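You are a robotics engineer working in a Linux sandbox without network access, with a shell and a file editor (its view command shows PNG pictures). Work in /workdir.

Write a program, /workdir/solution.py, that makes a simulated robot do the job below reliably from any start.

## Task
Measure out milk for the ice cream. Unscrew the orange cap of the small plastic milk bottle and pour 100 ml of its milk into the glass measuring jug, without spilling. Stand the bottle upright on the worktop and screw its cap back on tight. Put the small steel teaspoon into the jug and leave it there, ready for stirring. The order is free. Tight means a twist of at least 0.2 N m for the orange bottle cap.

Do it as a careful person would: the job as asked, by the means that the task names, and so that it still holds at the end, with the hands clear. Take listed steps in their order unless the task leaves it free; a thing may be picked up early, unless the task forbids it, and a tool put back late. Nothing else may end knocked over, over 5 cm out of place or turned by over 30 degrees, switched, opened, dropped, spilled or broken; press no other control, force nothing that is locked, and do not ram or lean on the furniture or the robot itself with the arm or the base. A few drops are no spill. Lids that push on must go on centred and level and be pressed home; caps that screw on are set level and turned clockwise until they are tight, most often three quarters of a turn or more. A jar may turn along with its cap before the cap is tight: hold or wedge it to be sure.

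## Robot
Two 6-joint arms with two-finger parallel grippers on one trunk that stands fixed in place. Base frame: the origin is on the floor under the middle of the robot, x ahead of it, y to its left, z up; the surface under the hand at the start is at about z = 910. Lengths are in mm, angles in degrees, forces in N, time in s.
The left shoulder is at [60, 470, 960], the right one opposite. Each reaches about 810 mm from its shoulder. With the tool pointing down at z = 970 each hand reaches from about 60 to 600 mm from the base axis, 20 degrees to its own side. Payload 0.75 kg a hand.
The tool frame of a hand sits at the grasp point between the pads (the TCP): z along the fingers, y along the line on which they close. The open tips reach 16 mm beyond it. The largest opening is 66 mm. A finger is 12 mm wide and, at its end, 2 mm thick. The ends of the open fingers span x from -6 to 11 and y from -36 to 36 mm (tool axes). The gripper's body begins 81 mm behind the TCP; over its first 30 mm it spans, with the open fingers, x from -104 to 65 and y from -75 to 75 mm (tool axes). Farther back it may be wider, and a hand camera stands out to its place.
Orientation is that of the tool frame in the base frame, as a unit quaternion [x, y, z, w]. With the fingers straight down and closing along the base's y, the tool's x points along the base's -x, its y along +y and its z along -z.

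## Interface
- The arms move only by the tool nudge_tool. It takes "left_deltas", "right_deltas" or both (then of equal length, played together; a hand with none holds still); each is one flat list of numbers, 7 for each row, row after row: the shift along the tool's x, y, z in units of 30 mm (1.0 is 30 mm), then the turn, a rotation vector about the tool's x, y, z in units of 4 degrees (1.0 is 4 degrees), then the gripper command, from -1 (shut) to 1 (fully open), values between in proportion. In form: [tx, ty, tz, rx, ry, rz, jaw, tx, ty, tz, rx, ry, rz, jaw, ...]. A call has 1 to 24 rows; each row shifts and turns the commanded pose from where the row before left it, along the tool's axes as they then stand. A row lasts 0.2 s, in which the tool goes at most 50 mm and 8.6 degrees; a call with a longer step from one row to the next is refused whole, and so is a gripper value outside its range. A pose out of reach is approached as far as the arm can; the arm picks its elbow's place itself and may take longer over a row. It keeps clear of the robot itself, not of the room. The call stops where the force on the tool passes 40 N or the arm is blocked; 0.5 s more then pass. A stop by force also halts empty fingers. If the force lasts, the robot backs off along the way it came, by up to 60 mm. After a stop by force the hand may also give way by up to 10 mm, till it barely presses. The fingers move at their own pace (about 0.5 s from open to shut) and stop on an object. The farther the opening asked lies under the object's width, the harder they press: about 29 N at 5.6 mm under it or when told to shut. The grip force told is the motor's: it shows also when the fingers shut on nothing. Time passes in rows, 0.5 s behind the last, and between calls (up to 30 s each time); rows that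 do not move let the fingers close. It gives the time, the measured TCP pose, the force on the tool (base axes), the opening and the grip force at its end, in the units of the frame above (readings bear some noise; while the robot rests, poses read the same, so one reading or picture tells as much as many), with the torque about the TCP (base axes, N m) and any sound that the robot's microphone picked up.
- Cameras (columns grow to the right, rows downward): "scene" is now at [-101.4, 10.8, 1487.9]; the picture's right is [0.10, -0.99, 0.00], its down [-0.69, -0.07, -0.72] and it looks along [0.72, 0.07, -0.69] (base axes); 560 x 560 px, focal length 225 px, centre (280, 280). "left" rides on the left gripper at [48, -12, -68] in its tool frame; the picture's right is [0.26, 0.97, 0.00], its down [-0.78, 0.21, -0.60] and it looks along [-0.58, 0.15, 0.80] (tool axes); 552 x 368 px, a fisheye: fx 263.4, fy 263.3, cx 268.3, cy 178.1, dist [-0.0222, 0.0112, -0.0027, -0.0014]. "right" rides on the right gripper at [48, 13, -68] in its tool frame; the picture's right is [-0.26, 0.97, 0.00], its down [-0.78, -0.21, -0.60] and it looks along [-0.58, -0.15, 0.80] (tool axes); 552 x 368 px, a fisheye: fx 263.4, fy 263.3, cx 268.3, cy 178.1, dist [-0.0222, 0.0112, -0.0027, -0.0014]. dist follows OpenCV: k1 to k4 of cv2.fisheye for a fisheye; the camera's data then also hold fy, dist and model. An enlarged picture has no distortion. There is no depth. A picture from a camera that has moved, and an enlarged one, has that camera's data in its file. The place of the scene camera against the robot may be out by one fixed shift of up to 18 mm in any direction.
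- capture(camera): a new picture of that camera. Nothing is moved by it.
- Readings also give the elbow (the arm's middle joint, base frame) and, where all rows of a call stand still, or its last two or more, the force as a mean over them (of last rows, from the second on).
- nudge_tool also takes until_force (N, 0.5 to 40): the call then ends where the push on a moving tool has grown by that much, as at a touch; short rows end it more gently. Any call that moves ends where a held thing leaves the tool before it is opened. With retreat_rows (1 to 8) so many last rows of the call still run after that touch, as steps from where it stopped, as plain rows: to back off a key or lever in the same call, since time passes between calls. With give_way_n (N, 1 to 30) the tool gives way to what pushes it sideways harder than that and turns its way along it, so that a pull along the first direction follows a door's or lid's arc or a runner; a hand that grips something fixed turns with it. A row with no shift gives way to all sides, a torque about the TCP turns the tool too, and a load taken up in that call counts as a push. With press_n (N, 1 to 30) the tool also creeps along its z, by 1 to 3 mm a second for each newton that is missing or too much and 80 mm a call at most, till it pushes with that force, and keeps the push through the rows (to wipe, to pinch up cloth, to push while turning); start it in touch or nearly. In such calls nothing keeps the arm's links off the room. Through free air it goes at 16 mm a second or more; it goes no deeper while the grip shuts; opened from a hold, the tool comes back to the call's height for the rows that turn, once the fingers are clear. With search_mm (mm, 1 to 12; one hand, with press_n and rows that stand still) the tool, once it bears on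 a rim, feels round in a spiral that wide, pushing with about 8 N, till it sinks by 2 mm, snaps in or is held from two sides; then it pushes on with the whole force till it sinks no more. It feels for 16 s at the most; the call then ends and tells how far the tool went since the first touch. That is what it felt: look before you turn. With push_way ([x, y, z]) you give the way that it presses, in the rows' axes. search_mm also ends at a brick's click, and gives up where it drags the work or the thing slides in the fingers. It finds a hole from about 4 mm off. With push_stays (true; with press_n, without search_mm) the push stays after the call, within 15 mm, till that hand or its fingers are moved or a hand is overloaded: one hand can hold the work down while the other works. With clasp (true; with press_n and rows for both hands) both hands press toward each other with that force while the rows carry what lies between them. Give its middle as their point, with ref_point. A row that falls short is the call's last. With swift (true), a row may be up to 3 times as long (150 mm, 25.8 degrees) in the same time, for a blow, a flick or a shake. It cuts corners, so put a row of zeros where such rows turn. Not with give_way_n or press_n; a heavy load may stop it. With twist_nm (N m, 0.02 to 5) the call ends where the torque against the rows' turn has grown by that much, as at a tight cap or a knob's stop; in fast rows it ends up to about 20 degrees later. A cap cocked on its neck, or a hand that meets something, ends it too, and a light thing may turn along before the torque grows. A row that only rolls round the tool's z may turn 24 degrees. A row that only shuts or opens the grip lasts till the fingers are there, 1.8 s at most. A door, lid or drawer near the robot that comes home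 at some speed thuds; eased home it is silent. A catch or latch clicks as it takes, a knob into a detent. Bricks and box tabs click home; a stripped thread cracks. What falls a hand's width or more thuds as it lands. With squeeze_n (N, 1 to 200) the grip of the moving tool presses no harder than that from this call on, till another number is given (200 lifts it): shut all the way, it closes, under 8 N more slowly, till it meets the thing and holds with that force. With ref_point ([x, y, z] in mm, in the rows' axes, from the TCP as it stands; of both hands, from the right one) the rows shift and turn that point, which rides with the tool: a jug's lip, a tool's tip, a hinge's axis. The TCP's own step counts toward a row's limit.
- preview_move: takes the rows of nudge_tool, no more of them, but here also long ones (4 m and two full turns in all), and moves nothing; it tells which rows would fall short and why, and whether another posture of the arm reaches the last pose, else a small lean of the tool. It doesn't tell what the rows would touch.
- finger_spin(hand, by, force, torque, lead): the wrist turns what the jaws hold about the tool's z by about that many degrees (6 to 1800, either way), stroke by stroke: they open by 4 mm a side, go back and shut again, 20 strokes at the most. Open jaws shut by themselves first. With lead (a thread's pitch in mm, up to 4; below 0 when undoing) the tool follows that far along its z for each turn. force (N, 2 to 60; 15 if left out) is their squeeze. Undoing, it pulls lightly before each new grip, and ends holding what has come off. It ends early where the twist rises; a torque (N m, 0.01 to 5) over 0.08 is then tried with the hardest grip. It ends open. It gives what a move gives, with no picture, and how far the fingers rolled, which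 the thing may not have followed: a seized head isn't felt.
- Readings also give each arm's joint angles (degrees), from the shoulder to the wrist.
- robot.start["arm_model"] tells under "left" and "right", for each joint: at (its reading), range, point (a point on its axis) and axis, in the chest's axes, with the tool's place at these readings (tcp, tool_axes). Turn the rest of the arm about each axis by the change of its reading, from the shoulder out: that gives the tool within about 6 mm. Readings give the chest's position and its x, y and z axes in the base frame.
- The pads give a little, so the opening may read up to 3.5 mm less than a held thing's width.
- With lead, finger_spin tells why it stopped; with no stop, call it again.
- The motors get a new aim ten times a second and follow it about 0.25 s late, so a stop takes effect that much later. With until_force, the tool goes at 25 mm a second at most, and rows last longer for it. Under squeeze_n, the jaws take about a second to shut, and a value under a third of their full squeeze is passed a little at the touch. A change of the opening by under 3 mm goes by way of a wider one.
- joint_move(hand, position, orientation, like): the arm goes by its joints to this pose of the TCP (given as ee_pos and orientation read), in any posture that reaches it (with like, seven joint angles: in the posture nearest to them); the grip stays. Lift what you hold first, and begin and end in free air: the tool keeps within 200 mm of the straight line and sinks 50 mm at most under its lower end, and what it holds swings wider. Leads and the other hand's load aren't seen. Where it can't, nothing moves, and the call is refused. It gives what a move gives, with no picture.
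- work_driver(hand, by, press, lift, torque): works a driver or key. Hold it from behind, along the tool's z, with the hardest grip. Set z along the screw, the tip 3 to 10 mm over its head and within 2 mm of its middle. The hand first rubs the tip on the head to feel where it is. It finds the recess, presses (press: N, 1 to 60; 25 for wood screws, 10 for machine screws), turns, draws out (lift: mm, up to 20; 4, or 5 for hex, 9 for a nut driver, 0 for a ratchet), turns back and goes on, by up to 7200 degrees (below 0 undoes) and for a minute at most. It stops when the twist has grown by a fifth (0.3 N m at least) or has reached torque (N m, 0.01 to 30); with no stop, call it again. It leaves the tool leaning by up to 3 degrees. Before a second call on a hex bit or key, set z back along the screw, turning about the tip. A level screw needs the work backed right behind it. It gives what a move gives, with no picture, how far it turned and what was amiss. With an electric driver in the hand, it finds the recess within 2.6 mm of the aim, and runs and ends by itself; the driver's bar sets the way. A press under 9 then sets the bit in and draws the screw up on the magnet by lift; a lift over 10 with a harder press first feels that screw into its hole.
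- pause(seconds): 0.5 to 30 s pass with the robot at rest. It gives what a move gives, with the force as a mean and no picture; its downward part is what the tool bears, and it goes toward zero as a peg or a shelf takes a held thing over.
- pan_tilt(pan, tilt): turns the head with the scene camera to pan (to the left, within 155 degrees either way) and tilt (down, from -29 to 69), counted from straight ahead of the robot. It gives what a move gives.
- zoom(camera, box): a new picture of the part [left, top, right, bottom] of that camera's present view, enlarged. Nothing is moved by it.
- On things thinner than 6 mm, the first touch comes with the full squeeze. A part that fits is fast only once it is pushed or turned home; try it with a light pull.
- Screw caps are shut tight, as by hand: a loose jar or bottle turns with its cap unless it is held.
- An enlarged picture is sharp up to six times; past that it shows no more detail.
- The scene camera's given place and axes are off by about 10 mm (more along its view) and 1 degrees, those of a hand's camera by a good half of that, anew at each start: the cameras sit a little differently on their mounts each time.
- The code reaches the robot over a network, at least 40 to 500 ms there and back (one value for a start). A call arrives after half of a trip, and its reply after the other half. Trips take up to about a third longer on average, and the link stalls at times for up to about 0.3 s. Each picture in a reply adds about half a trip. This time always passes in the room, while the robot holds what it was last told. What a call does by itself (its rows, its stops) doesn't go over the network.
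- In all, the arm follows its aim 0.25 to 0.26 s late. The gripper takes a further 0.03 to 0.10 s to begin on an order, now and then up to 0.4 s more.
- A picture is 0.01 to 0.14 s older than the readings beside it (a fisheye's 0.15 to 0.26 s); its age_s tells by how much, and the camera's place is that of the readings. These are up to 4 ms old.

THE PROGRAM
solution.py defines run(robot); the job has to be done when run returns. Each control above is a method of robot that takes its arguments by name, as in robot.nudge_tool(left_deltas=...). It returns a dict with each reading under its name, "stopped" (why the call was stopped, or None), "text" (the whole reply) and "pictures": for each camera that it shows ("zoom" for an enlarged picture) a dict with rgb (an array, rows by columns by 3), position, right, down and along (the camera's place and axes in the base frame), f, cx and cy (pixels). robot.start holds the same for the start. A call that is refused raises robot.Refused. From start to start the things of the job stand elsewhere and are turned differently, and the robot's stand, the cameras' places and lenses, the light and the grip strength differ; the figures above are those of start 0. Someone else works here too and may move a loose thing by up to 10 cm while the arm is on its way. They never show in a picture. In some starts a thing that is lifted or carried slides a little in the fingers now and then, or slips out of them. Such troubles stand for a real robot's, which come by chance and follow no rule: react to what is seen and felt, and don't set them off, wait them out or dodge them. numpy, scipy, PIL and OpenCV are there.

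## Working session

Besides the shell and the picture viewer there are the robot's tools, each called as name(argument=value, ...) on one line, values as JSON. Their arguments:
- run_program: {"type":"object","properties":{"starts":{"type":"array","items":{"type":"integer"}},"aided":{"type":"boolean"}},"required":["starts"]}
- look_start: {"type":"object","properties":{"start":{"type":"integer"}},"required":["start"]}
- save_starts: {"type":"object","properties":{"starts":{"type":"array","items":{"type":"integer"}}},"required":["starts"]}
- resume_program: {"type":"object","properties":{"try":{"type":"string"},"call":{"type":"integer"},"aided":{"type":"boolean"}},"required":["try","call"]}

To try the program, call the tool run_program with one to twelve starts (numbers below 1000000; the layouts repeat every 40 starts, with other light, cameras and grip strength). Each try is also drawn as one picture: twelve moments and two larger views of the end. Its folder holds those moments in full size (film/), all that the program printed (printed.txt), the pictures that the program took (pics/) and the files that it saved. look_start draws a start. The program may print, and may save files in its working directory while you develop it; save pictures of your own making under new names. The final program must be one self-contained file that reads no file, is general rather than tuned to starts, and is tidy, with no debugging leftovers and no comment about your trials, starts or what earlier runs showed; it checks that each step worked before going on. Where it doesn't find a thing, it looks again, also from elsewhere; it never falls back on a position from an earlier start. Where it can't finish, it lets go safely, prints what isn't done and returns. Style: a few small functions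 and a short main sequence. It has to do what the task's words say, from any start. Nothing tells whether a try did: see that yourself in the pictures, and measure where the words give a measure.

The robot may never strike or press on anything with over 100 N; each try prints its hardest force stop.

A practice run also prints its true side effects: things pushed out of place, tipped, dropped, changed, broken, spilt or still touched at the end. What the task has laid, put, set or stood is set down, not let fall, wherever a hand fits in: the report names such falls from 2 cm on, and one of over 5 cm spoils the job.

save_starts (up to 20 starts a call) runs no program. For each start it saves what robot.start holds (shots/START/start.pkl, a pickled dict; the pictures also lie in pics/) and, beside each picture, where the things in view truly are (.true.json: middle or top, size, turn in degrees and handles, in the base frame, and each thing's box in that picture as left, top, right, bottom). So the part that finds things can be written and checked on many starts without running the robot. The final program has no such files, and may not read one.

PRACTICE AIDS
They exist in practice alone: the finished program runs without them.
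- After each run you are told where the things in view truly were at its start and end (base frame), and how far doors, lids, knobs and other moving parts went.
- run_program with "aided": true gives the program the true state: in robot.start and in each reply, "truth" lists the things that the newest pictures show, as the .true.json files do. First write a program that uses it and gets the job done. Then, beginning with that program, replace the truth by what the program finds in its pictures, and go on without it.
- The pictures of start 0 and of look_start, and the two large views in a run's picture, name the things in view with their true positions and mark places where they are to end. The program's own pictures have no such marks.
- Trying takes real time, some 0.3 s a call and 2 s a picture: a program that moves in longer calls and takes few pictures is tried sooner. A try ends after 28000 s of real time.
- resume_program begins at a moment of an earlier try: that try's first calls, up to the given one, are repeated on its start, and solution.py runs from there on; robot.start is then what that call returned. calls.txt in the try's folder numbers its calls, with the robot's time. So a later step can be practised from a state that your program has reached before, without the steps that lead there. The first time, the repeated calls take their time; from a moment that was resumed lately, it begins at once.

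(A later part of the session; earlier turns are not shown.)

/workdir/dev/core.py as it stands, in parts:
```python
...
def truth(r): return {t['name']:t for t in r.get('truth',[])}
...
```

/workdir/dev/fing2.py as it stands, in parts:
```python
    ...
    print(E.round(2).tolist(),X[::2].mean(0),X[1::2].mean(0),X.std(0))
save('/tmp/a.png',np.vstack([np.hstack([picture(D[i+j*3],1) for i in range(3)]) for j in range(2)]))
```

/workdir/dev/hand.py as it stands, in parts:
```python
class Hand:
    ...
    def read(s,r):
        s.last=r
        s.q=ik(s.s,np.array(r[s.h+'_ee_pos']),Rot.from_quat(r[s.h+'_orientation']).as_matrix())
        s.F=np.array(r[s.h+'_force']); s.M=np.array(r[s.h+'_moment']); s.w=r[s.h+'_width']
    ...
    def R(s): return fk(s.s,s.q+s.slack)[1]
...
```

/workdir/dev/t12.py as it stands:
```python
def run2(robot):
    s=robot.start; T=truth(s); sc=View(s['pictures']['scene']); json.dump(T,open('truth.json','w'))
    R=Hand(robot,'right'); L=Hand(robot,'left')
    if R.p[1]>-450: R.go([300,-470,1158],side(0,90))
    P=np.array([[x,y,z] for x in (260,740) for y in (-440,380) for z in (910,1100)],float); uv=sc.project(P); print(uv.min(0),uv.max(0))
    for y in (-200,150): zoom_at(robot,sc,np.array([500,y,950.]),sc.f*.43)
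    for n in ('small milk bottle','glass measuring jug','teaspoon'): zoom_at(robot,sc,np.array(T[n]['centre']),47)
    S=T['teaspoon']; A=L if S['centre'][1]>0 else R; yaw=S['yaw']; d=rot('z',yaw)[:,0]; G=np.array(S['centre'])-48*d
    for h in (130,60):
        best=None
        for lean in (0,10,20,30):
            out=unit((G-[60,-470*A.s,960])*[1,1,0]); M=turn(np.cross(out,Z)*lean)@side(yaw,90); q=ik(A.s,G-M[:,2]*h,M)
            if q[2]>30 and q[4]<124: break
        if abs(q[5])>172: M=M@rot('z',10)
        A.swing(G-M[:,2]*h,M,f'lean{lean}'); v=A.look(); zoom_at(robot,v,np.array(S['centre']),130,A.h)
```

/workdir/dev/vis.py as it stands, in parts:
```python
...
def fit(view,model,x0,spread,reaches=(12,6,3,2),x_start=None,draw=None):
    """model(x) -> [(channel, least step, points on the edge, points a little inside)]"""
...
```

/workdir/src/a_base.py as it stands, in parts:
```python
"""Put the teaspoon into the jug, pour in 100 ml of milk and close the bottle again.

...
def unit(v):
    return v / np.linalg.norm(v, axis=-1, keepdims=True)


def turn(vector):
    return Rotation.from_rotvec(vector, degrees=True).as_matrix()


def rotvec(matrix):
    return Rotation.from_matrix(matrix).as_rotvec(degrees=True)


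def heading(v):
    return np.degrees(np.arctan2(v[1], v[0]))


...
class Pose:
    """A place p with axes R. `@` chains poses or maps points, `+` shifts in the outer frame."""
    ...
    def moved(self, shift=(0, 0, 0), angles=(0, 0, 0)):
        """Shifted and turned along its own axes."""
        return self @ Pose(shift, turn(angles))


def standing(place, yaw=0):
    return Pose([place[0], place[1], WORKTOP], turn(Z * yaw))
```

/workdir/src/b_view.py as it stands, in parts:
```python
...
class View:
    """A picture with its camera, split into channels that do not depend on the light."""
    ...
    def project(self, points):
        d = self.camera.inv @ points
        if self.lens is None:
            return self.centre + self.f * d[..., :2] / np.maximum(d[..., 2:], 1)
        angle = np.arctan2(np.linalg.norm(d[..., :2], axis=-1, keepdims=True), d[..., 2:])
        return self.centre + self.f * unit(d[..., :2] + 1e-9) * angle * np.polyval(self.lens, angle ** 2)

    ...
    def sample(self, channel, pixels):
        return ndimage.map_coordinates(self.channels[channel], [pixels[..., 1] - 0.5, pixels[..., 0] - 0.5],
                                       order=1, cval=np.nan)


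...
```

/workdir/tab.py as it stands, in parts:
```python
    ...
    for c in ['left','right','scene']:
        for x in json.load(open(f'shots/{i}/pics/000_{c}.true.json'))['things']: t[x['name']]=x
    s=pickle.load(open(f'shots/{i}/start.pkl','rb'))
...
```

```bash
cd /workdir
cat > src/c_shapes.py <<'E'
# ---------------------------------------------------------------- outlines, in each thing's own frame

CAP_MIDDLE, BOTTLE_TOP, JUG_TOP = 175, 184, 116
FINGER_EDGES = (((14.4, 49.7, -18), (8.2, 37.1, 12), 14, -X),
                ((6, 33, 16.3), (0, 33, 16.3), 6, -Z),
                ((-3.5, 33.4, 12), (-18.6, 37.5, -30), 16, X))
SPOON_PROFILE = np.array([[0, 2.5, 3], [3, 4.4, 3], [18, 4.7, 3], [55, 3.3, 8], [85, 2, 13.5], [93, 2.5, 12],
                          [97, 8, 11.5], [104, 12.6, 11], [115, 14.5, 10.5], [126, 12.8, 10], [135, 8.5, 9.5],
                          [140, 3.5, 9]])


def arc(eye, r, z, angles):
    """Points round the z axis; angle 0 faces the eye."""
    a = np.radians(angles + heading(eye))
    return np.column_stack(np.broadcast_arrays(r * np.cos(a), r * np.sin(a), z))


def towards_axis(points):
    return -unit(points * [1, 1, 0])


def band(eye, channel, least, r, low, high):
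    """The two sides, the near lower edge and the near upper edge of a band round the z axis."""
    graze = np.degrees(np.arccos(min(r / np.hypot(*eye[:2]), 1)))
    sides = [arc(eye, r, np.linspace(low + 3, high - 3, int(high - low) // 4), a) for a in (graze, -graze)]
    front = np.linspace(13 - graze, graze - 13, 15)
    return [Edge(channel, least, side, towards_axis(side)) for side in sides] + [
        Edge(channel, least, arc(eye, r, low, front), Z), Edge(channel, least, arc(eye, r, high, front), -Z)]


def label_shape(eye):
    return band(eye, "label", 0.12, 31.2, 19.5, 81.7)


def cap_shape(eye):
    edges = band(eye, "orange", 0.2, 20.4, 166, BOTTLE_TOP)
    if eye[2] > BOTTLE_TOP:
        back = arc(eye, 19.9, BOTTLE_TOP, np.linspace(95, 265, 15))
        edges[3] = Edge("orange", 0.2, back, towards_axis(back))
    return edges


def bottle_shape(eye):
    return label_shape(eye) + cap_shape(eye)


def jug_rim(eye, r, z, angles):
    """Like `arc`, with the spout at +x."""
    from_spout = (angles + heading(eye) + 180) % 360 - 180
    return arc(eye, r + 11.7 * np.exp(-(from_spout / 14) ** 2), z, angles)


def jug_bore(z):
    return 52.5 + 0.157 * z


def jug_shape(eye):
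    inner = jug_rim(eye, 71.6, 114.9, np.arange(-180, 180, 6))
    far, near = jug_rim(eye, 75.7, 115.3, np.arange(102, 259, 6)), jug_rim(eye, 75.5, 110.3, np.arange(-78, 79, 6))
    return [Edge("green", 0.04, inner, -towards_axis(inner)), Edge("green", 0.04, far, towards_axis(far)),
            Edge("green", 0.04, near, towards_axis(near)),
            Edge("green", 0.02, arc(eye, 54.7, 2, np.linspace(-55, 55, 25)), Z),
            Edge("green", 0.015, arc(eye, 58.3, 7.4, np.linspace(115, 245, 25)), -Z)]


def spoon_side(sign):
    """The spoon's origin lies under the end of its handle, and +x points to the bowl."""
    x = np.r_[0:92:4, 93:141:2.6]
    return np.column_stack([x, sign * np.interp(x, *SPOON_PROFILE.T[:2]), np.interp(x, *SPOON_PROFILE.T[::2])])


def spoon_shape(eye):
    ends = [np.linspace([x, -2, z], [x, 2, z], 5) for x, _, z in SPOON_PROFILE[[0, -1]]]
    return [Edge("dark", 0.06, spoon_side(sign), -sign * Y) for sign in (1, -1)] + [
        Edge("dark", 0.06, ends[0], X), Edge("dark", 0.06, ends[1], -X)]


def finger_shape(eye):
    return [Edge("dark", 0.3, np.linspace(a, b, count) * [1, sign, 1], inward)
            for a, b, count, inward in FINGER_EDGES for sign in (1, -1)]


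# ---------------------------------------------------------------- finding things

def top_view(view, channel, height, near, within, step=2):
    """A channel redrawn as if seen from straight above, and the place that each of its cells shows."""
    line = np.arange(-within, within + 1, step)
    places = np.stack(np.broadcast_arrays(near[0] + line, near[1] + line[:, None], WORKTOP + height), -1)
    return np.nan_to_num(view.sample(channel, view.project(places))).astype(np.float32), places


def matches(image, places, outline, filled, count=4):
    """The best few standing poses of an outline in a top view."""
    scores, yaws = [], np.arange(0, 360, 6)
    middle = (outline.max(0) + outline.min(0)) / 2
    for yaw in yaws:
        corners = [np.int32(((outline - middle) @ turn(Z * yaw).T / 2 + 45)[:, :2] * 16)]
        pattern = np.zeros((91, 91), np.float32)
        if filled:
            cv2.fillPoly(pattern, corners, 1, shift=4)
        else:
            cv2.polylines(pattern, corners, True, 1, 2, shift=4)
        scores.append(cv2.filter2D(image, -1, cv2.GaussianBlur(pattern, (0, 0), 0.8)
                                   - cv2.GaussianBlur(pattern, (0, 0), 3)))
    best = np.max(scores, 0)
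    peaks = np.argwhere(best == ndimage.maximum_filter(best, 15))
    return [standing(places[i, j], yaws[np.argmax([s[i, j] for s in scores])]).moved(-middle * [1, 1, 0])
            for i, j in sorted(peaks, key=lambda at: -best[tuple(at)])[:count]]


def spoon_guesses(view, near, within):
    dark, places = top_view(view, "dark", 8, near, within)
    spots = np.clip(cv2.morphologyEx(dark, cv2.MORPH_TOPHAT, np.ones((21, 21))), 0, 0.5)
    spots[ndimage.binary_dilation(ndimage.minimum_filter(dark, 9) > 1.1, iterations=10)] = 0
    return matches(spots, places, np.r_[spoon_side(1), spoon_side(-1)[::-1]], True)


def jug_guesses(view, near, within):
    green, places = top_view(view, "green", JUG_TOP - 3, near, within)
    lines = np.clip(cv2.morphologyEx(green, cv2.MORPH_TOPHAT, np.ones((7, 7))), 0, 0.15)
    return matches(lines, places, jug_rim(X, 73.6, 0, np.arange(0, 360, 4)), False)


def bottle_guesses(view, near, within):
    """Orange blobs, each as far off as a cap of that apparent width would be."""
    orange, green = view.channels["orange"], view.channels["green"]
    blobs, count = ndimage.label(ndimage.binary_closing((orange > 0.75) & (green < -0.38) & (orange + green > 0.15)))
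    sizes = np.bincount(blobs.ravel())[1:]
    for index in np.argsort(-sizes)[:min(8, np.sum(sizes > 25))]:
        rays = view.rays(np.argwhere(blobs == index + 1)[:, ::-1] + 0.5)
        middle = unit(rays.max(0) + rays.min(0))
        cap = view.camera.p + middle * 41 / (np.ptp(rays @ unit(np.cross(middle, Z))) + 0.5 / view.f)
        if gap(cap, near) < within:
            yield from (Pose(cap, turn(lean)).moved(-Z * CAP_MIDDLE) for lean in (0 * X, 4 * X, -4 * X, 4 * Y, -4 * Y))


Thing = namedtuple("Thing", "name shape guesses spread middle enough")
SPOON = Thing("teaspoon", spoon_shape, spoon_guesses, (15, 15, 15, 2, 2, 8), (70, 0, 7), 0.55)
JUG = Thing("jug", jug_shape, jug_guesses, (20, 20, 20, 3, 3, 8), (0, 0, 60), 0.55)
BOTTLE = Thing("bottle", bottle_shape, bottle_guesses, (20, 20, 20, 4, 4, 1), (0, 0, 90), 0.6)


def find(view, thing, near, within):
    """The pose of a thing that stands within that distance of a place, and how well its outline fits."""
    best = None, 0
    for guess in thing.guesses(view, near, within):
        pose, share = fit(view, thing.shape, guess, thing.spread, (20, 12, 6, 3, 2, 2))
        if share > best[1] and abs(pose.p[2] - WORKTOP) < 60 and pose.R[2, 2] > 0.97:
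            best = pose, share
        if best[1] > 0.8:
            break
    return best


E
cat > dev/lib.py <<'E'
import glob,json,pickle,os,sys
for _f in sorted(glob.glob('/workdir/src/[a-c]_*.py')): exec(open(_f).read())
np.set_printoptions(precision=2,suppress=True,linewidth=200)
def load(f):
    p=json.load(open(f.replace('.png','.json'))); p['rgb']=cv2.imread(f)[...,::-1].copy(); return p
def draw(v,shape,p,size=400,zoom=2):
    im=cv2.resize(v.rgb,None,fx=zoom,fy=zoom,interpolation=cv2.INTER_CUBIC)
    if p is None: return cv2.resize(im,(size,size))
    U=np.concatenate([v.project(p@e.points) for e in shape(p.inv@v.camera.p)])*zoom
    for u in U: cv2.circle(im,tuple(np.clip(u,-9999,9999).astype(int)),1,(255,0,255),-1)
    U=np.clip(U,0,im.shape[1::-1]); c=(U.max(0)+U.min(0))/2; h=int(np.ptp(U,axis=0).max()*1.15)+10
    return cv2.resize(cv2.getRectSubPix(im,(h,h),tuple(map(float,c))),(size,size),interpolation=cv2.INTER_AREA)
def sheet(ims,cols,name='/tmp/a.png'):
    ims=list(ims)+[ims[0]*0]*(-len(ims)%cols); cv2.imwrite(name,np.vstack([np.hstack(ims[i:i+cols]) for i in range(0,len(ims),cols)])[...,::-1])
def true_pose(t):
    n=t['name']; return standing(t['centre'],t['yaw']).moved([24 if 'jug' in n else -70 if 'spoon' in n else 0,0,0])
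NAMES={'teaspoon':SPOON,'glass measuring jug':JUG,'small milk bottle':BOTTLE}
E
cat > /tmp/f1.py <<'E'
exec(open('dev/lib.py').read())
ims=[]
for d in sorted(glob.glob('runs/024*')):
    T=json.load(open(d+'/truth.json')); zs=sorted(glob.glob(d+'/pics/*zoom.png'))
    for n,th in NAMES.items():
        t0=time.time(); tp=true_pose(T[n]); o=[]
        for k,y in ((0,-200),(1,150)):
            v=View(load(zs[k])); p,sc=find(v,th,np.array([500,y,910]),330)
            o.append((None if p is None else np.round(p.p-tp.p).astype(int).tolist(),round(sc,2)))
        v=View(load(zs[{'teaspoon':4,'glass measuring jug':3,'small milk bottle':2}[n]])); p,sc=find(v,th,tp@th.middle,150)
        print(d[-2:],n[:8],o,p.p-tp.p,rotvec(tp.R.T@p.R),round(sc,2),round(time.time()-t0,1))
    for f in sorted(glob.glob(d+'/pics/0[01]*_left.png')+glob.glob(d+'/pics/0[01]*_right.png')):
        if '000_' in f: continue
        tp=true_pose(T['teaspoon']); v=View(load(f)); p,sc=find(v,SPOON,tp@SPOON.middle,200); ims.append(draw(v,spoon_shape,p,240))
        print('    hand',p.p-tp.p,rotvec(tp.R.T@p.R),round(sc,2))
sheet(ims,8)
E
python3 /tmp/f1.py
```

```text
41 teaspoon [([-15, -1, 18], np.float64(0.66)), ([-22, -2, 25], np.float64(0.61))] [-12.64  -0.77  16.28] [-5.41 -1.    2.27] 0.52 1.6
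41 glass me [([16, 4, -9], np.float64(0.97)), ([16, 4, -9], np.float64(0.96))] [ 18.66   3.59 -10.74] [ 0.68 -0.23  0.58] 0.98 1.5
41 small mi [([36, -4, -22], np.float64(0.85)), (None, 0)] [ 31.76  -1.64 -17.77] [  0.28   0.13 -28.97] 0.92 0.3
    hand [ -5.31  17.44 -19.72] [-1.75 -2.58  3.53] 0.8
    hand [ -3.59  16.4  -19.31] [-2.61 -3.93  3.52] 0.76
42 teaspoon [([569, -207, -5], np.float64(0.66)), ([-14, -22, -12], np.float64(0.5))] [ -7.83 -19.59 -20.16] [-5.98 -0.77 -0.97] 0.67 2.0
42 glass me [([-19, -28, -15], np.float64(0.5)), ([-16, -27, -17], np.float64(0.94))] [-12.59 -26.86 -19.19] [-1.03 -0.3  -0.85] 0.93 1.6
42 small mi [([-1, -24, -29], np.float64(0.81)), ([-1, -24, -30], np.float64(0.83))] [ -8.9  -23.46 -19.11] [ -0.15   0.81 -93.85] 0.79 0.7
    hand [  5.41 -23.11 -12.06] [-2.29 -2.1   0.48] 0.88
    hand [  3.73 -20.92 -13.97] [-2.19 -3.58  1.39] 0.67
45 teaspoon [([0, -25, 3], np.float64(0.76)), ([-240, -181, 7], np.float64(0.29))] [  6.74 -23.46  -3.56] [-5.01 -1.3  -3.37] 0.62 1.6
45 glass me [([14, -25, -12], np.float64(0.46)), ([15, -24, -13], np.float64(0.92))] [ 18.17 -23.25 -14.38] [-0.46  0.28 -1.03] 0.95 1.5
45 small mi [([28, -24, -29], np.float64(0.69)), ([28, -24, -29], np.float64(0.71))] [ 15.16 -21.79 -14.5 ] [  -0.81   -0.15 -114.85] 0.76 0.6
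    hand [ -1.12  11.27 -12.26] [-4.02 -4.08 -4.02] 0.81
    hand [ -3.26   6.89 -17.67] [-2.18 -8.19 -3.25] 0.78
50 teaspoon [([-21, 7, -21], np.float64(0.73)), ([-23, 6, -15], np.float64(0.69))] [-19.31   5.96 -20.82] [-4.01  0.17  0.26] 0.65 1.6
50 glass me [([-30, 6, -13], np.float64(0.56)), ([-28, 6, -16], np.float64(0.91))] [-26.97   6.84 -16.09] [-0.49  1.01 -0.13] 0.91 1.5
50 small mi [([-12, 3, -30], np.float64(0.68)), ([-11, 3, -30], np.float64(0.71))] [-16.89   4.7  -23.43] [-0.77  2.03 40.98] 0.59 1.0
    hand [-1.82  2.61  1.2 ] [-2.47 -2.17  3.14] 0.85
    hand [ 16.39  -6.03 -16.39] [-2.31 -7.79  1.  ] 0.73
55 teaspoon [([-6, 7, 4], np.float64(0.84)), ([-1, 8, -1], np.float64(0.86))] [ 3.41  8.57 -5.3 ] [-2.26  1.15  1.02] 0.76 2.0
55 glass me [([13, 12, -9], np.float64(0.95)), ([12, 12, -9], np.float64(0.91))] [ 14.79  11.82 -10.53] [ 0.99 -0.06  0.95] 0.92 1.3
55 small mi [([30, 8, -17], np.float64(0.95)), (None, 0)] [ 24.59   9.85 -12.35] [ 0.37 -0.9  88.98] 0.93 0.2
    hand [-11.54   6.43  -9.63] [ 0.55 -1.61  4.22] 0.64
    hand [ 0.42 14.39 -4.88] [-2.5  -5.61  3.22] 0.77
60 teaspoon [([289, -408, -10], np.float64(0.54)), ([2, 16, -14], np.float64(0.66))] [  4.8   15.98 -20.78] [-0.18  0.08 -3.6 ] 0.6 1.5
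60 glass me [([1, 13, -10], np.float64(0.97)), ([1, 13, -10], np.float64(0.95))] [  3.2   13.02 -11.19] [-0.19  0.07  0.21] 0.95 1.3
60 small mi [([18, 8, -23], np.float64(0.96)), (None, 0)] [ 12.11  10.95 -18.  ] [ -0.13   0.86 107.93] 0.91 0.3
    hand [-16.88  -0.65  -7.42] [ 0.94 -2.64 -2.92] 0.78
    hand [-9.87  4.55 -8.01] [-0.46 -3.07 -1.29] 0.64
62 teaspoon [([15, -9, -14], np.float64(0.81)), ([15, -9, -14], np.float64(0.84))] [ 11.68  -9.48 -11.59] [-1.72 -2.69 -0.69] 0.65 1.3
62 glass me [([193, -375, 23], np.float64(0.24)), ([4, -13, 0], np.float64(0.99))] [  6.06 -12.22  -1.28] [ 0.5   0.61 -1.45] 0.95 1.4
62 small mi [([16, -12, -15], np.float64(0.79)), ([16, -12, -15], np.float64(0.79))] [ 10.07 -11.87  -8.38] [ -0.2    0.59 -57.94] 0.78 0.7
    hand [ -2.35 -16.64  -9.52] [-2.84 -1.19  4.67] 0.85
    hand [  1.57  -9.14 -17.77] [-1.7  -3.85  5.87] 0.6
67 teaspoon [([10, 21, -6], np.float64(0.76)), ([-119, 417, 41], np.float64(0.54))] [ 11.94  16.   -11.7 ] [-4.05 -0.13  2.17] 0.7 1.8
67 glass me [([3, 23, 7], np.float64(0.83)), ([3, 23, 7], np.float64(0.84))] [ 6.44 23.12  4.96] [-0.53 -0.85 -0.63] 0.96 1.8
67 small mi [([21, 18, -8], np.float64(0.88)), (None, 0)] [17.5  19.52 -5.49] [   0.83   -1.59 -139.98] 0.95 0.4
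    hand [ 4.13 -4.82 -3.72] [-4.16 -2.72 -2.02] 0.87
    hand [  5.56  -8.59 -16.51] [-3.46 -8.32 -0.86] 0.65
```

View /tmp/a.png

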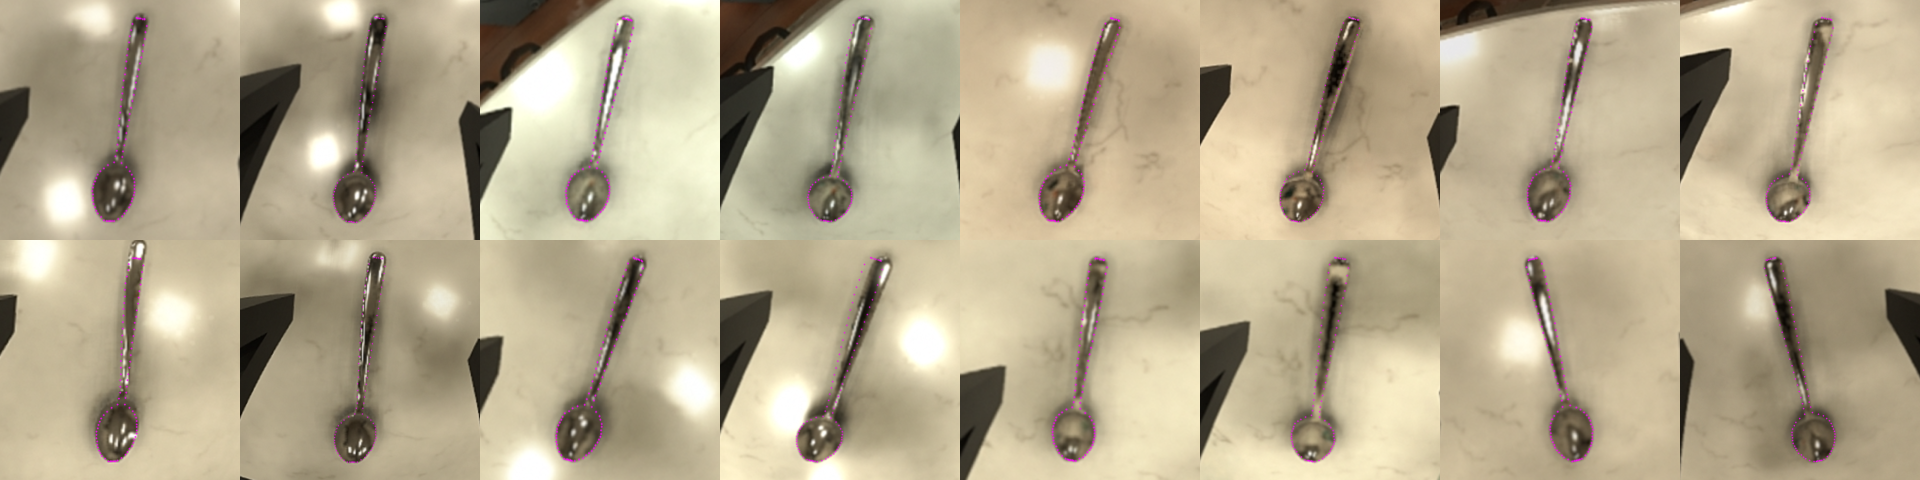

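```bash
cd /workdir; python3 - <<'E'
s=open('src/c_shapes.py').read()
a=s.index('def matches('); b=s.index('def bottle_guesses')
s=s[:a]+'''def matches(image, places, outline, filled, least):
    """The standing poses, best first, at which an outline correlates with a top view by at least that much."""
    scores, yaws = [], np.arange(0, 360, 6)
    middle = (outline.max(0) + outline.min(0)) / 2 * [1, 1, 0]
    for yaw in yaws:
        corners = [np.int32(((outline - middle) @ turn(Z * yaw).T / 2 + 55)[:, :2] * 16)]
        pattern = np.zeros((111, 111), np.float32)
        if filled:
            cv2.fillPoly(pattern, corners, 1, shift=4)
        else:
            cv2.polylines(pattern, corners, True, 1, 2, shift=4)
        pattern, surround = cv2.GaussianBlur(pattern, (0, 0), 1), cv2.dilate(pattern, np.ones((15, 15)))
        pattern -= surround * pattern.sum() / surround.sum()
        energy = cv2.filter2D(image ** 2 + (image.max() / 10) ** 2 + 1e-6, -1, surround)
        scores.append(cv2.filter2D(image, -1, pattern) / np.sqrt(energy * np.sum(pattern ** 2)))
    best = np.max(scores, 0)
    peaks = np.argwhere((best == ndimage.maximum_filter(best, 25)) & (best > least))
    matches.last = [(round(float(best[i, j]), 2), places[i, j]) for i, j in sorted(peaks, key=lambda at: -best[tuple(at)])[:3]]
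    return [standing(places[i, j], yaws[np.argmax([s[i, j] for s in scores])]).moved(-middle)
            for i, j in sorted(peaks, key=lambda at: -best[tuple(at)])[:3]]


def spoon_guesses(view, near, within):
    dark, places = top_view(view, "dark", 8, near, within)
    spots = np.clip(cv2.morphologyEx(dark, cv2.MORPH_TOPHAT, np.ones((21, 21))) - 0.08, 0, 0.4)
    return matches(spots, places, np.r_[spoon_side(1), spoon_side(-1)[::-1]], True, 0.2)


def jug_guesses(view, near, within):
    green, places = top_view(view, "green", JUG_TOP - 3, near, within)
    lines = np.clip(cv2.morphologyEx(green, cv2.MORPH_TOPHAT, np.ones((9, 9))), 0, 0.2)
    return matches(lines, places, jug_rim(X, 73.6, 0, np.arange(0, 360, 4)), False, 0.1)


'''+s[b:]
open('src/c_shapes.py','w').write(s)
E
cat > /tmp/f2.py <<'E'
exec(open('dev/lib.py').read())
def show(v,th,tp,near,w):
    th.guesses(v,near,w); return ' '.join(f"{s}{'*' if gap(p,tp@th.middle)<60 else ''}" for s,p in matches.last)
for d in sorted(glob.glob('runs/024*')):
    T=json.load(open(d+'/truth.json')); zs=sorted(glob.glob(d+'/pics/*zoom.png'))
    for n,th in list(NAMES.items())[:2]:
        tp=true_pose(T[n]); o=[show(View(load(zs[k])),th,tp,np.array([500,y,910]),330) for k,y in ((0,-200),(1,150))]
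        o.append(show(View(load(zs[{'teaspoon':4,'glass measuring jug':3}[n]])),th,tp,tp.p,200))
        if th is SPOON: o+=[show(View(load(f)),th,tp,tp.p,250) for f in sorted(glob.glob(d+'/pics/0[01]*_left.png')+glob.glob(d+'/pics/0[01]*_right.png')) if '000_' not in f]
        print(d[-2:],n[:5],' | '.join(o))
for s in range(40):
    f=f'shots/{s}/pics/000_scene.png'; T={t['name']:t for t in json.load(open(f.replace('.png','.true.json')))['things']}; v=View(load(f))
    print(s,[show(v,th,true_pose(T[n]),np.array([500,0,910]),420) for n,th in list(NAMES.items())[:2]],end='\n' if s%2 else '  ')
E
time python3 /tmp/f2.py
```

```text
41 teasp 0.69* 0.57 0.57 | 0.69* 0.54 0.54 | 0.68* 0.52 0.49 | 0.71* 0.6 0.51 | 0.57 0.57* 0.55
41 glass 0.74* 0.2 0.2 | 0.74* 0.24 0.23 | 0.7* 0.19 0.18
42 teasp 0.5 0.48 0.47 | 0.69* 0.55 0.51 | 0.68* 0.53 0.52 | 0.68* 0.59 0.54 | 0.66* 0.55 0.55
42 glass 0.34 0.21 0.17 | 0.57* 0.21 0.2 | 0.56* 0.2 0.19
45 teasp 0.63* 0.56* 0.55 | 0.65* 0.58 0.55 | 0.65* 0.53 0.48 | 0.74* 0.59 0.56 | 0.63* 0.55 0.55
45 glass 0.38* 0.22 0.19 | 0.72* 0.28 0.22 | 0.73* 0.2 0.19
50 teasp 0.63* 0.57* 0.49 | 0.6* 0.57* 0.49 | 0.61* 0.57* 0.56 | 0.64* 0.58 0.5 | 0.68* 0.52 0.5
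50 glass 0.41* 0.21 0.2 | 0.61* 0.2 0.2 | 0.59* 0.2 0.18
55 teasp 0.74* 0.55 0.55 | 0.74* 0.54 0.51 | 0.73* 0.56 0.47 | 0.62 0.62 0.61* | 0.58* 0.51 0.51
55 glass 0.71* 0.24 0.21 | 0.53* 0.24 0.22 | 0.67* 0.2 0.17
60 teasp 0.55 0.53 0.52 | 0.64* 0.53 0.52 | 0.63* 0.49 0.47 | 0.65* 0.63 0.63 | 0.64* 0.58 0.55
60 glass 0.74* 0.23 0.21 | 0.74* 0.25 0.22 | 0.71* 0.21 0.18
62 teasp 0.69* 0.57 0.56 | 0.69* 0.6 0.57 | 0.67* 0.56 0.47 | 0.68* 0.55 0.48 | 0.62* 0.58 0.54
62 glass 0.21 0.17 0.17 | 0.67* 0.22 0.21 | 0.64* 0.19 0.19
67 teasp 0.69* 0.54 0.53 | 0.53 0.52 0.52 | 0.69* 0.54 0.44 | 0.73* 0.58 0.58 | 0.66* 0.56 0.55
67 glass 0.52* 0.21 0.19 | 0.52* 0.22 0.22 | 0.5* 0.19 0.18
0 ['0.76* 0.65 0.56', '0.28* 0.26 0.24']  1 ['0.72* 0.6 0.59', '0.47* 0.27 0.24']
2 ['0.76* 0.62 0.58', '0.3* 0.26 0.25']  3 ['0.75* 0.62 0.58', '0.4* 0.27 0.27']
4 ['0.72* 0.62 0.58', '0.43* 0.26 0.24']  5 ['0.68* 0.58 0.57', '0.27* 0.25 0.24']
6 ['0.72* 0.61 0.55', '0.46* 0.28 0.23']  7 ['0.68* 0.58 0.58', '0.41* 0.29 0.27']
8 ['0.69* 0.62 0.6', '0.46* 0.28 0.27']  9 ['0.74* 0.61 0.59', '0.34* 0.26 0.25']
10 ['0.7* 0.6 0.58', '0.37* 0.26 0.26']  11 ['0.75* 0.63 0.59', '0.49* 0.25 0.24']
12 ['0.71* 0.61 0.57', '0.4* 0.27 0.25']  13 ['0.73* 0.6 0.59', '0.5* 0.27 0.25']
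14 ['0.72* 0.62 0.53', '0.37* 0.27 0.23']  15 ['0.77* 0.6 0.59', '0.5* 0.26 0.25']
16 ['0.74* 0.67 0.63', '0.25* 0.24 0.23']  17 ['0.7* 0.58 0.56', '0.46* 0.26 0.25']
18 ['0.67* 0.58 0.55', '0.45* 0.27 0.25']  19 ['0.73* 0.59 0.57', '0.42* 0.27 0.25']
20 ['0.67* 0.56 0.56', '0.5* 0.26 0.24']  21 ['0.72* 0.6 0.57', '0.28* 0.26 0.26']
22 ['0.77* 0.62 0.57', '0.29* 0.28 0.26']  23 ['0.73* 0.58 0.56', '0.54* 0.27 0.23']
24 ['0.77* 0.63 0.59', '0.5* 0.25 0.24']  25 ['0.71* 0.59 0.55', '0.47* 0.27 0.26']
26 ['0.71* 0.61 0.55', '0.35* 0.28 0.22']  27 ['0.74* 0.61 0.59', '0.35* 0.24 0.2']
28 ['0.75* 0.6 0.56', '0.36* 0.3 0.23']  29 ['0.75* 0.62 0.58', '0.36* 0.27 0.25']
30 ['0.67* 0.61 0.6', '0.35* 0.27 0.25']  31 ['0.73* 0.6 0.57', '0.39* 0.27 0.27']
32 ['0.7* 0.59 0.56', '0.42* 0.27 0.25']  33 ['0.71* 0.58 0.57', '0.45* 0.25 0.23']
34 ['0.77* 0.63 0.55', '0.52* 0.27 0.24']  35 ['0.72* 0.6 0.56', '0.29* 0.27 0.23']
36 ['0.75* 0.57 0.56', '0.39* 0.26 0.24']  37 ['0.75* 0.62 0.56', '0.35* 0.22 0.22']
38 ['0.76* 0.58 0.58', '0.43* 0.27 0.27']  39 ['0.7* 0.59 0.55', '0.52* 0.25 0.23']
real	4m32.176s
user	4m1.067s
sys	0m5.637s
```

```bash
cd /workdir; python3 - <<'E'
s=open('src/c_shapes.py').read()
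a=s.index('def matches('); b=s.index('def bottle_guesses')
s=s[:a]+'''def matches(image, places, parts, around, least):
    """Standing poses, best first, at which a top view is high along each part and low on the points around."""
    middle, yaws = around.mean(0) * [1, 1, 0], np.arange(0, 360, 5)

    def mean(points, yaw):
        columns, rows = np.int32(np.round((points - middle) @ turn(Z * yaw).T / 2) + 55).T[:2]
        kernel = np.zeros((111, 111), np.float32)
        kernel[rows, columns] = 1
        return cv2.filter2D(image, -1, kernel / kernel.sum())

    scores = np.array([np.min([mean(part, yaw) for part in parts], 0) - 1.5 * mean(around, yaw) for yaw in yaws])
    best = scores.max(0)
    peaks = np.argwhere((best == ndimage.maximum_filter(best, 25)) & (best > least))
    matches.last = [(round(float(best[i, j]), 2), places[i, j]) for i, j in sorted(peaks, key=lambda at: -best[tuple(at)])[:3]]
    return [standing(places[i, j], yaws[scores[:, i, j].argmax()]).moved(-middle)
            for i, j in sorted(peaks, key=lambda at: -best[tuple(at)])[:3]]


def spoon_guesses(view, near, within):
    dark, places = top_view(view, "dark", 8, near, within)
    worktop = cv2.morphologyEx(cv2.medianBlur(dark, 5), cv2.MORPH_OPEN, np.ones((21, 21)))
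    spots = np.clip(np.abs(dark - worktop) * 3 - 0.3, 0, 1)
    spots[worktop > 0.9] = 1
    bowl = arc(X, 9, 0, np.arange(0, 360, 15)) * [1.6, 1, 0] + X * 116
    around = np.concatenate([spoon_side(sign) * [1.2, 1, 1] + [-14, 14 * sign, 0] for sign in (1, -1)])
    parts = np.linspace(8 * X, 50 * X), np.linspace(50 * X, 92 * X), bowl
    return matches(cv2.GaussianBlur(spots, (0, 0), 0.8), places, parts, around, -0.1)


def jug_guesses(view, near, within):
    green, places = top_view(view, "green", JUG_TOP - 3, near, within)
    lines = np.clip(cv2.morphologyEx(green, cv2.MORPH_TOPHAT, np.ones((9, 9))) * 5, 0, 1)
    angles = np.arange(0, 360, 3)
    around = np.concatenate([jug_rim(X, r, 0, angles) for r in (63, 84)])
    return matches(cv2.GaussianBlur(lines, (0, 0), 0.8), places, [jug_rim(X, 73.6, 0, angles)], around, -0.1)


'''+s[b:]
open('src/c_shapes.py','w').write(s)
E
sed -i 's/for s in range(40)/for s in range(0,40,7)/' /tmp/f2.py; time python3 /tmp/f2.py
```

```text
41 teasp 0.88 0.82* 0.8 | 0.87 0.81* 0.81 | 0.82* 0.31 0.27 | 0.98 0.74* 0.5 | 0.87* 0.55 0.54
41 glass 0.7* 0.16 0.12 | 0.69* 0.14 0.13 | 0.79* 0.09 0.08
42 teasp 0.78 0.77 0.48 | 0.87* 0.8 0.79 | 0.9* 0.6 0.53 | 0.62* 0.51 0.51 | 0.74* 0.52* 0.51
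42 glass 0.26 0.24 0.12 | 0.46* 0.27 0.11 | 0.56* 0.1 0.09
45 teasp 0.9 0.71 0.7* | 0.76* 0.62 0.59 | 0.79* 0.31 0.2 | 0.88* 0.51 0.48 | 0.81* 0.5 0.48
45 glass 0.24* 0.19 0.13 | 0.56* 0.19 0.13 | 0.76* 0.09 0.09
50 teasp 0.85 0.72 0.67* | 0.76 0.75 0.69* | 0.67* 0.63 0.03 | 0.93 0.88 0.52 | 0.93 0.88 0.83*
50 glass 0.37* 0.16 0.14 | 0.52* 0.14 0.14 | 0.61* 0.1 0.09
55 teasp 0.85* 0.74 0.69 | 0.84* 0.77 0.64 | 0.84* 0.37 0.22 | 0.76* 0.49 0.47 | 0.77* 0.75* 0.54
55 glass 0.66* 0.11 0.1 | 0.48* 0.13 0.1 | 0.73* 0.11 0.09
60 teasp 0.51 0.44 0.44 | 0.87* 0.5 0.49 | 0.93* 0.02 0.0 | 0.81* 0.62 0.59 | 0.84* 0.5 0.48
60 glass 0.69* 0.13 0.13 | 0.7* 0.14 0.12 | 0.75* 0.1 0.08
62 teasp 0.82* 0.43 0.4 | 0.81* 0.68 0.55 | 0.85* 0.57 0.37 | 0.81* 0.49 0.47 | 0.78* 0.56 0.5
62 glass 0.2 0.12 0.12 | 0.56* 0.2 0.12 | 0.68* 0.1 0.1
67 teasp 0.93* 0.47 0.44 | 0.55 0.45 0.44 | 0.93* 0.8 0.58 | 0.72* 0.49 0.47 | 0.81* 0.5 0.5
67 glass 0.47* 0.14 0.11 | 0.47* 0.16 0.12 | 0.53* 0.1 0.09
0 ['0.66* 0.51 0.47', '0.14 0.12 0.12']  7 ['0.48* 0.47 0.46', '0.15* 0.14 0.12']
14 ['0.63 0.59* 0.42', '0.12 0.12* 0.11']  21 ['0.68* 0.41 0.39', '0.15 0.13 0.12']
28 ['0.92* 0.51 0.51', '0.16 0.12 0.12']  35 ['0.66 0.65 0.55*', '0.14 0.11 0.1']
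real	3m38.198s
user	3m12.501s
sys	0m3.346s
```

```bash
cd /workdir; cat > /tmp/f3.py <<'E'
exec(open('dev/lib.py').read())
ims=[]
for f,near,w in (('runs/024_start41/pics/002_zoom.png',[500,150,910],330),('runs/024_start50/pics/001_zoom.png',[500,-200,910],330),('runs/024_start41/pics/009_left.png',[460,40,910],250),('runs/024_start50/pics/008_left.png',[240,100,910],250)):
    v=View(load(f)); near=np.array(near); SPOON.guesses(v,near,w)
    dark,places=top_view(v,'dark',8,near,w)
    worktop = cv2.morphologyEx(cv2.medianBlur(dark, 5), cv2.MORPH_OPEN, np.ones((21, 21)))
    spots = np.clip(np.abs(dark - worktop) * 3 - 0.3, 0, 1); spots[worktop > 0.9] = 1
    im=cv2.cvtColor(np.uint8(spots*255),cv2.COLOR_GRAY2RGB)
    for s,p in matches.last: cv2.circle(im,tuple(np.int32((p-near+w)[:2]/2)),12,(255,0,0),1)
    ims.append(cv2.resize(im,(450,450)))
sheet(ims,4)
E
python3 /tmp/f3.py
```

```text
(no output)
```

View /tmp/a.png

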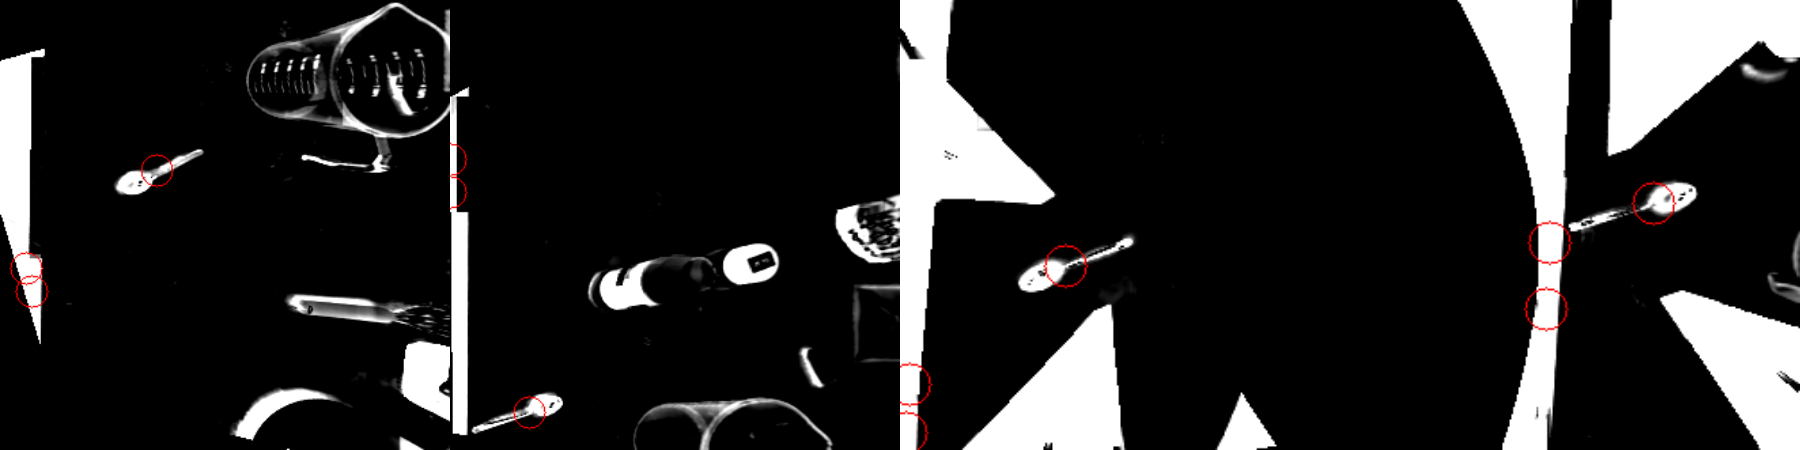

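```bash
cd /workdir; python3 - <<'E'
s=open('src/c_shapes.py').read()
s=s.replace("np.nan_to_num(view.sample(channel, view.project(places))).astype(np.float32), places","np.nan_to_num(view.sample(channel, view.project(places)), nan=2).astype(np.float32), places")
s=s.replace("return cv2.filter2D(image, -1, kernel / kernel.sum())","return cv2.filter2D(image, -1, kernel / kernel.sum(), borderType=cv2.BORDER_REPLICATE)")
s=s.replace("    spots[worktop > 0.9] = 1\n","    spots[worktop > 0.9] = 0.5\n")
s=s.replace("np.arange(0, 360, 5)\n\n    def mean","np.arange(0, 360, 6)\n\n    def mean")
open('src/c_shapes.py','w').write(s)
E
sed -i 's/for s in range(0,40,7)/for s in range(0,0,7)/; s/\[:2\]:/[:1]:/' /tmp/f2.py; export OMP_NUM_THREADS=1 OPENBLAS_NUM_THREADS=1; time python3 /tmp/f2.py
```

```text
41 teasp 0.82* 0.64 0.54 | 0.81* 0.54 0.53 | 0.82* 0.31 0.25 | 0.76* 0.35 0.3 | 0.83* 0.46 0.38
42 teasp 0.43 0.41 0.4 | 0.85* 0.55 0.45 | 0.91* 0.16 0.14 | 0.67* 0.26 0.26 | 0.78* 0.33 0.29
45 teasp 0.72* 0.48 0.46 | 0.78* 0.59 0.47 | 0.82* 0.31 0.21 | 0.88* 0.28 0.25 | 0.78* 0.42 0.3
50 teasp 0.56* 0.47 0.3 | 0.7* 0.47 0.46 | 0.75* 0.12 0.12 | 0.51* 0.45* 0.26 | 0.86* 0.41 0.37
55 teasp 0.86* 0.46 0.46 | 0.85* 0.53 0.5 | 0.86* 0.12 0.12 | 0.78* 0.4 0.27 | 0.75* 0.74* 0.44
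60 teasp 0.5 0.46 0.44 | 0.84* 0.5 0.49 | 0.9* 0.12 0.12 | 0.81* 0.68 0.36 | 0.82* 0.5 0.26
62 teasp 0.81* 0.45 0.36 | 0.8* 0.68 0.56 | 0.85* 0.44 0.34 | 0.8* 0.46 0.39 | 0.78* 0.57 0.55
67 teasp 0.93* 0.48 0.47 | 0.57 0.53 0.45 | 0.93* 0.12 0.12 | 0.73* 0.27 0.25 | 0.81* 0.3 0.26
real	1m41.481s
user	1m30.606s
sys	0m1.200s
```

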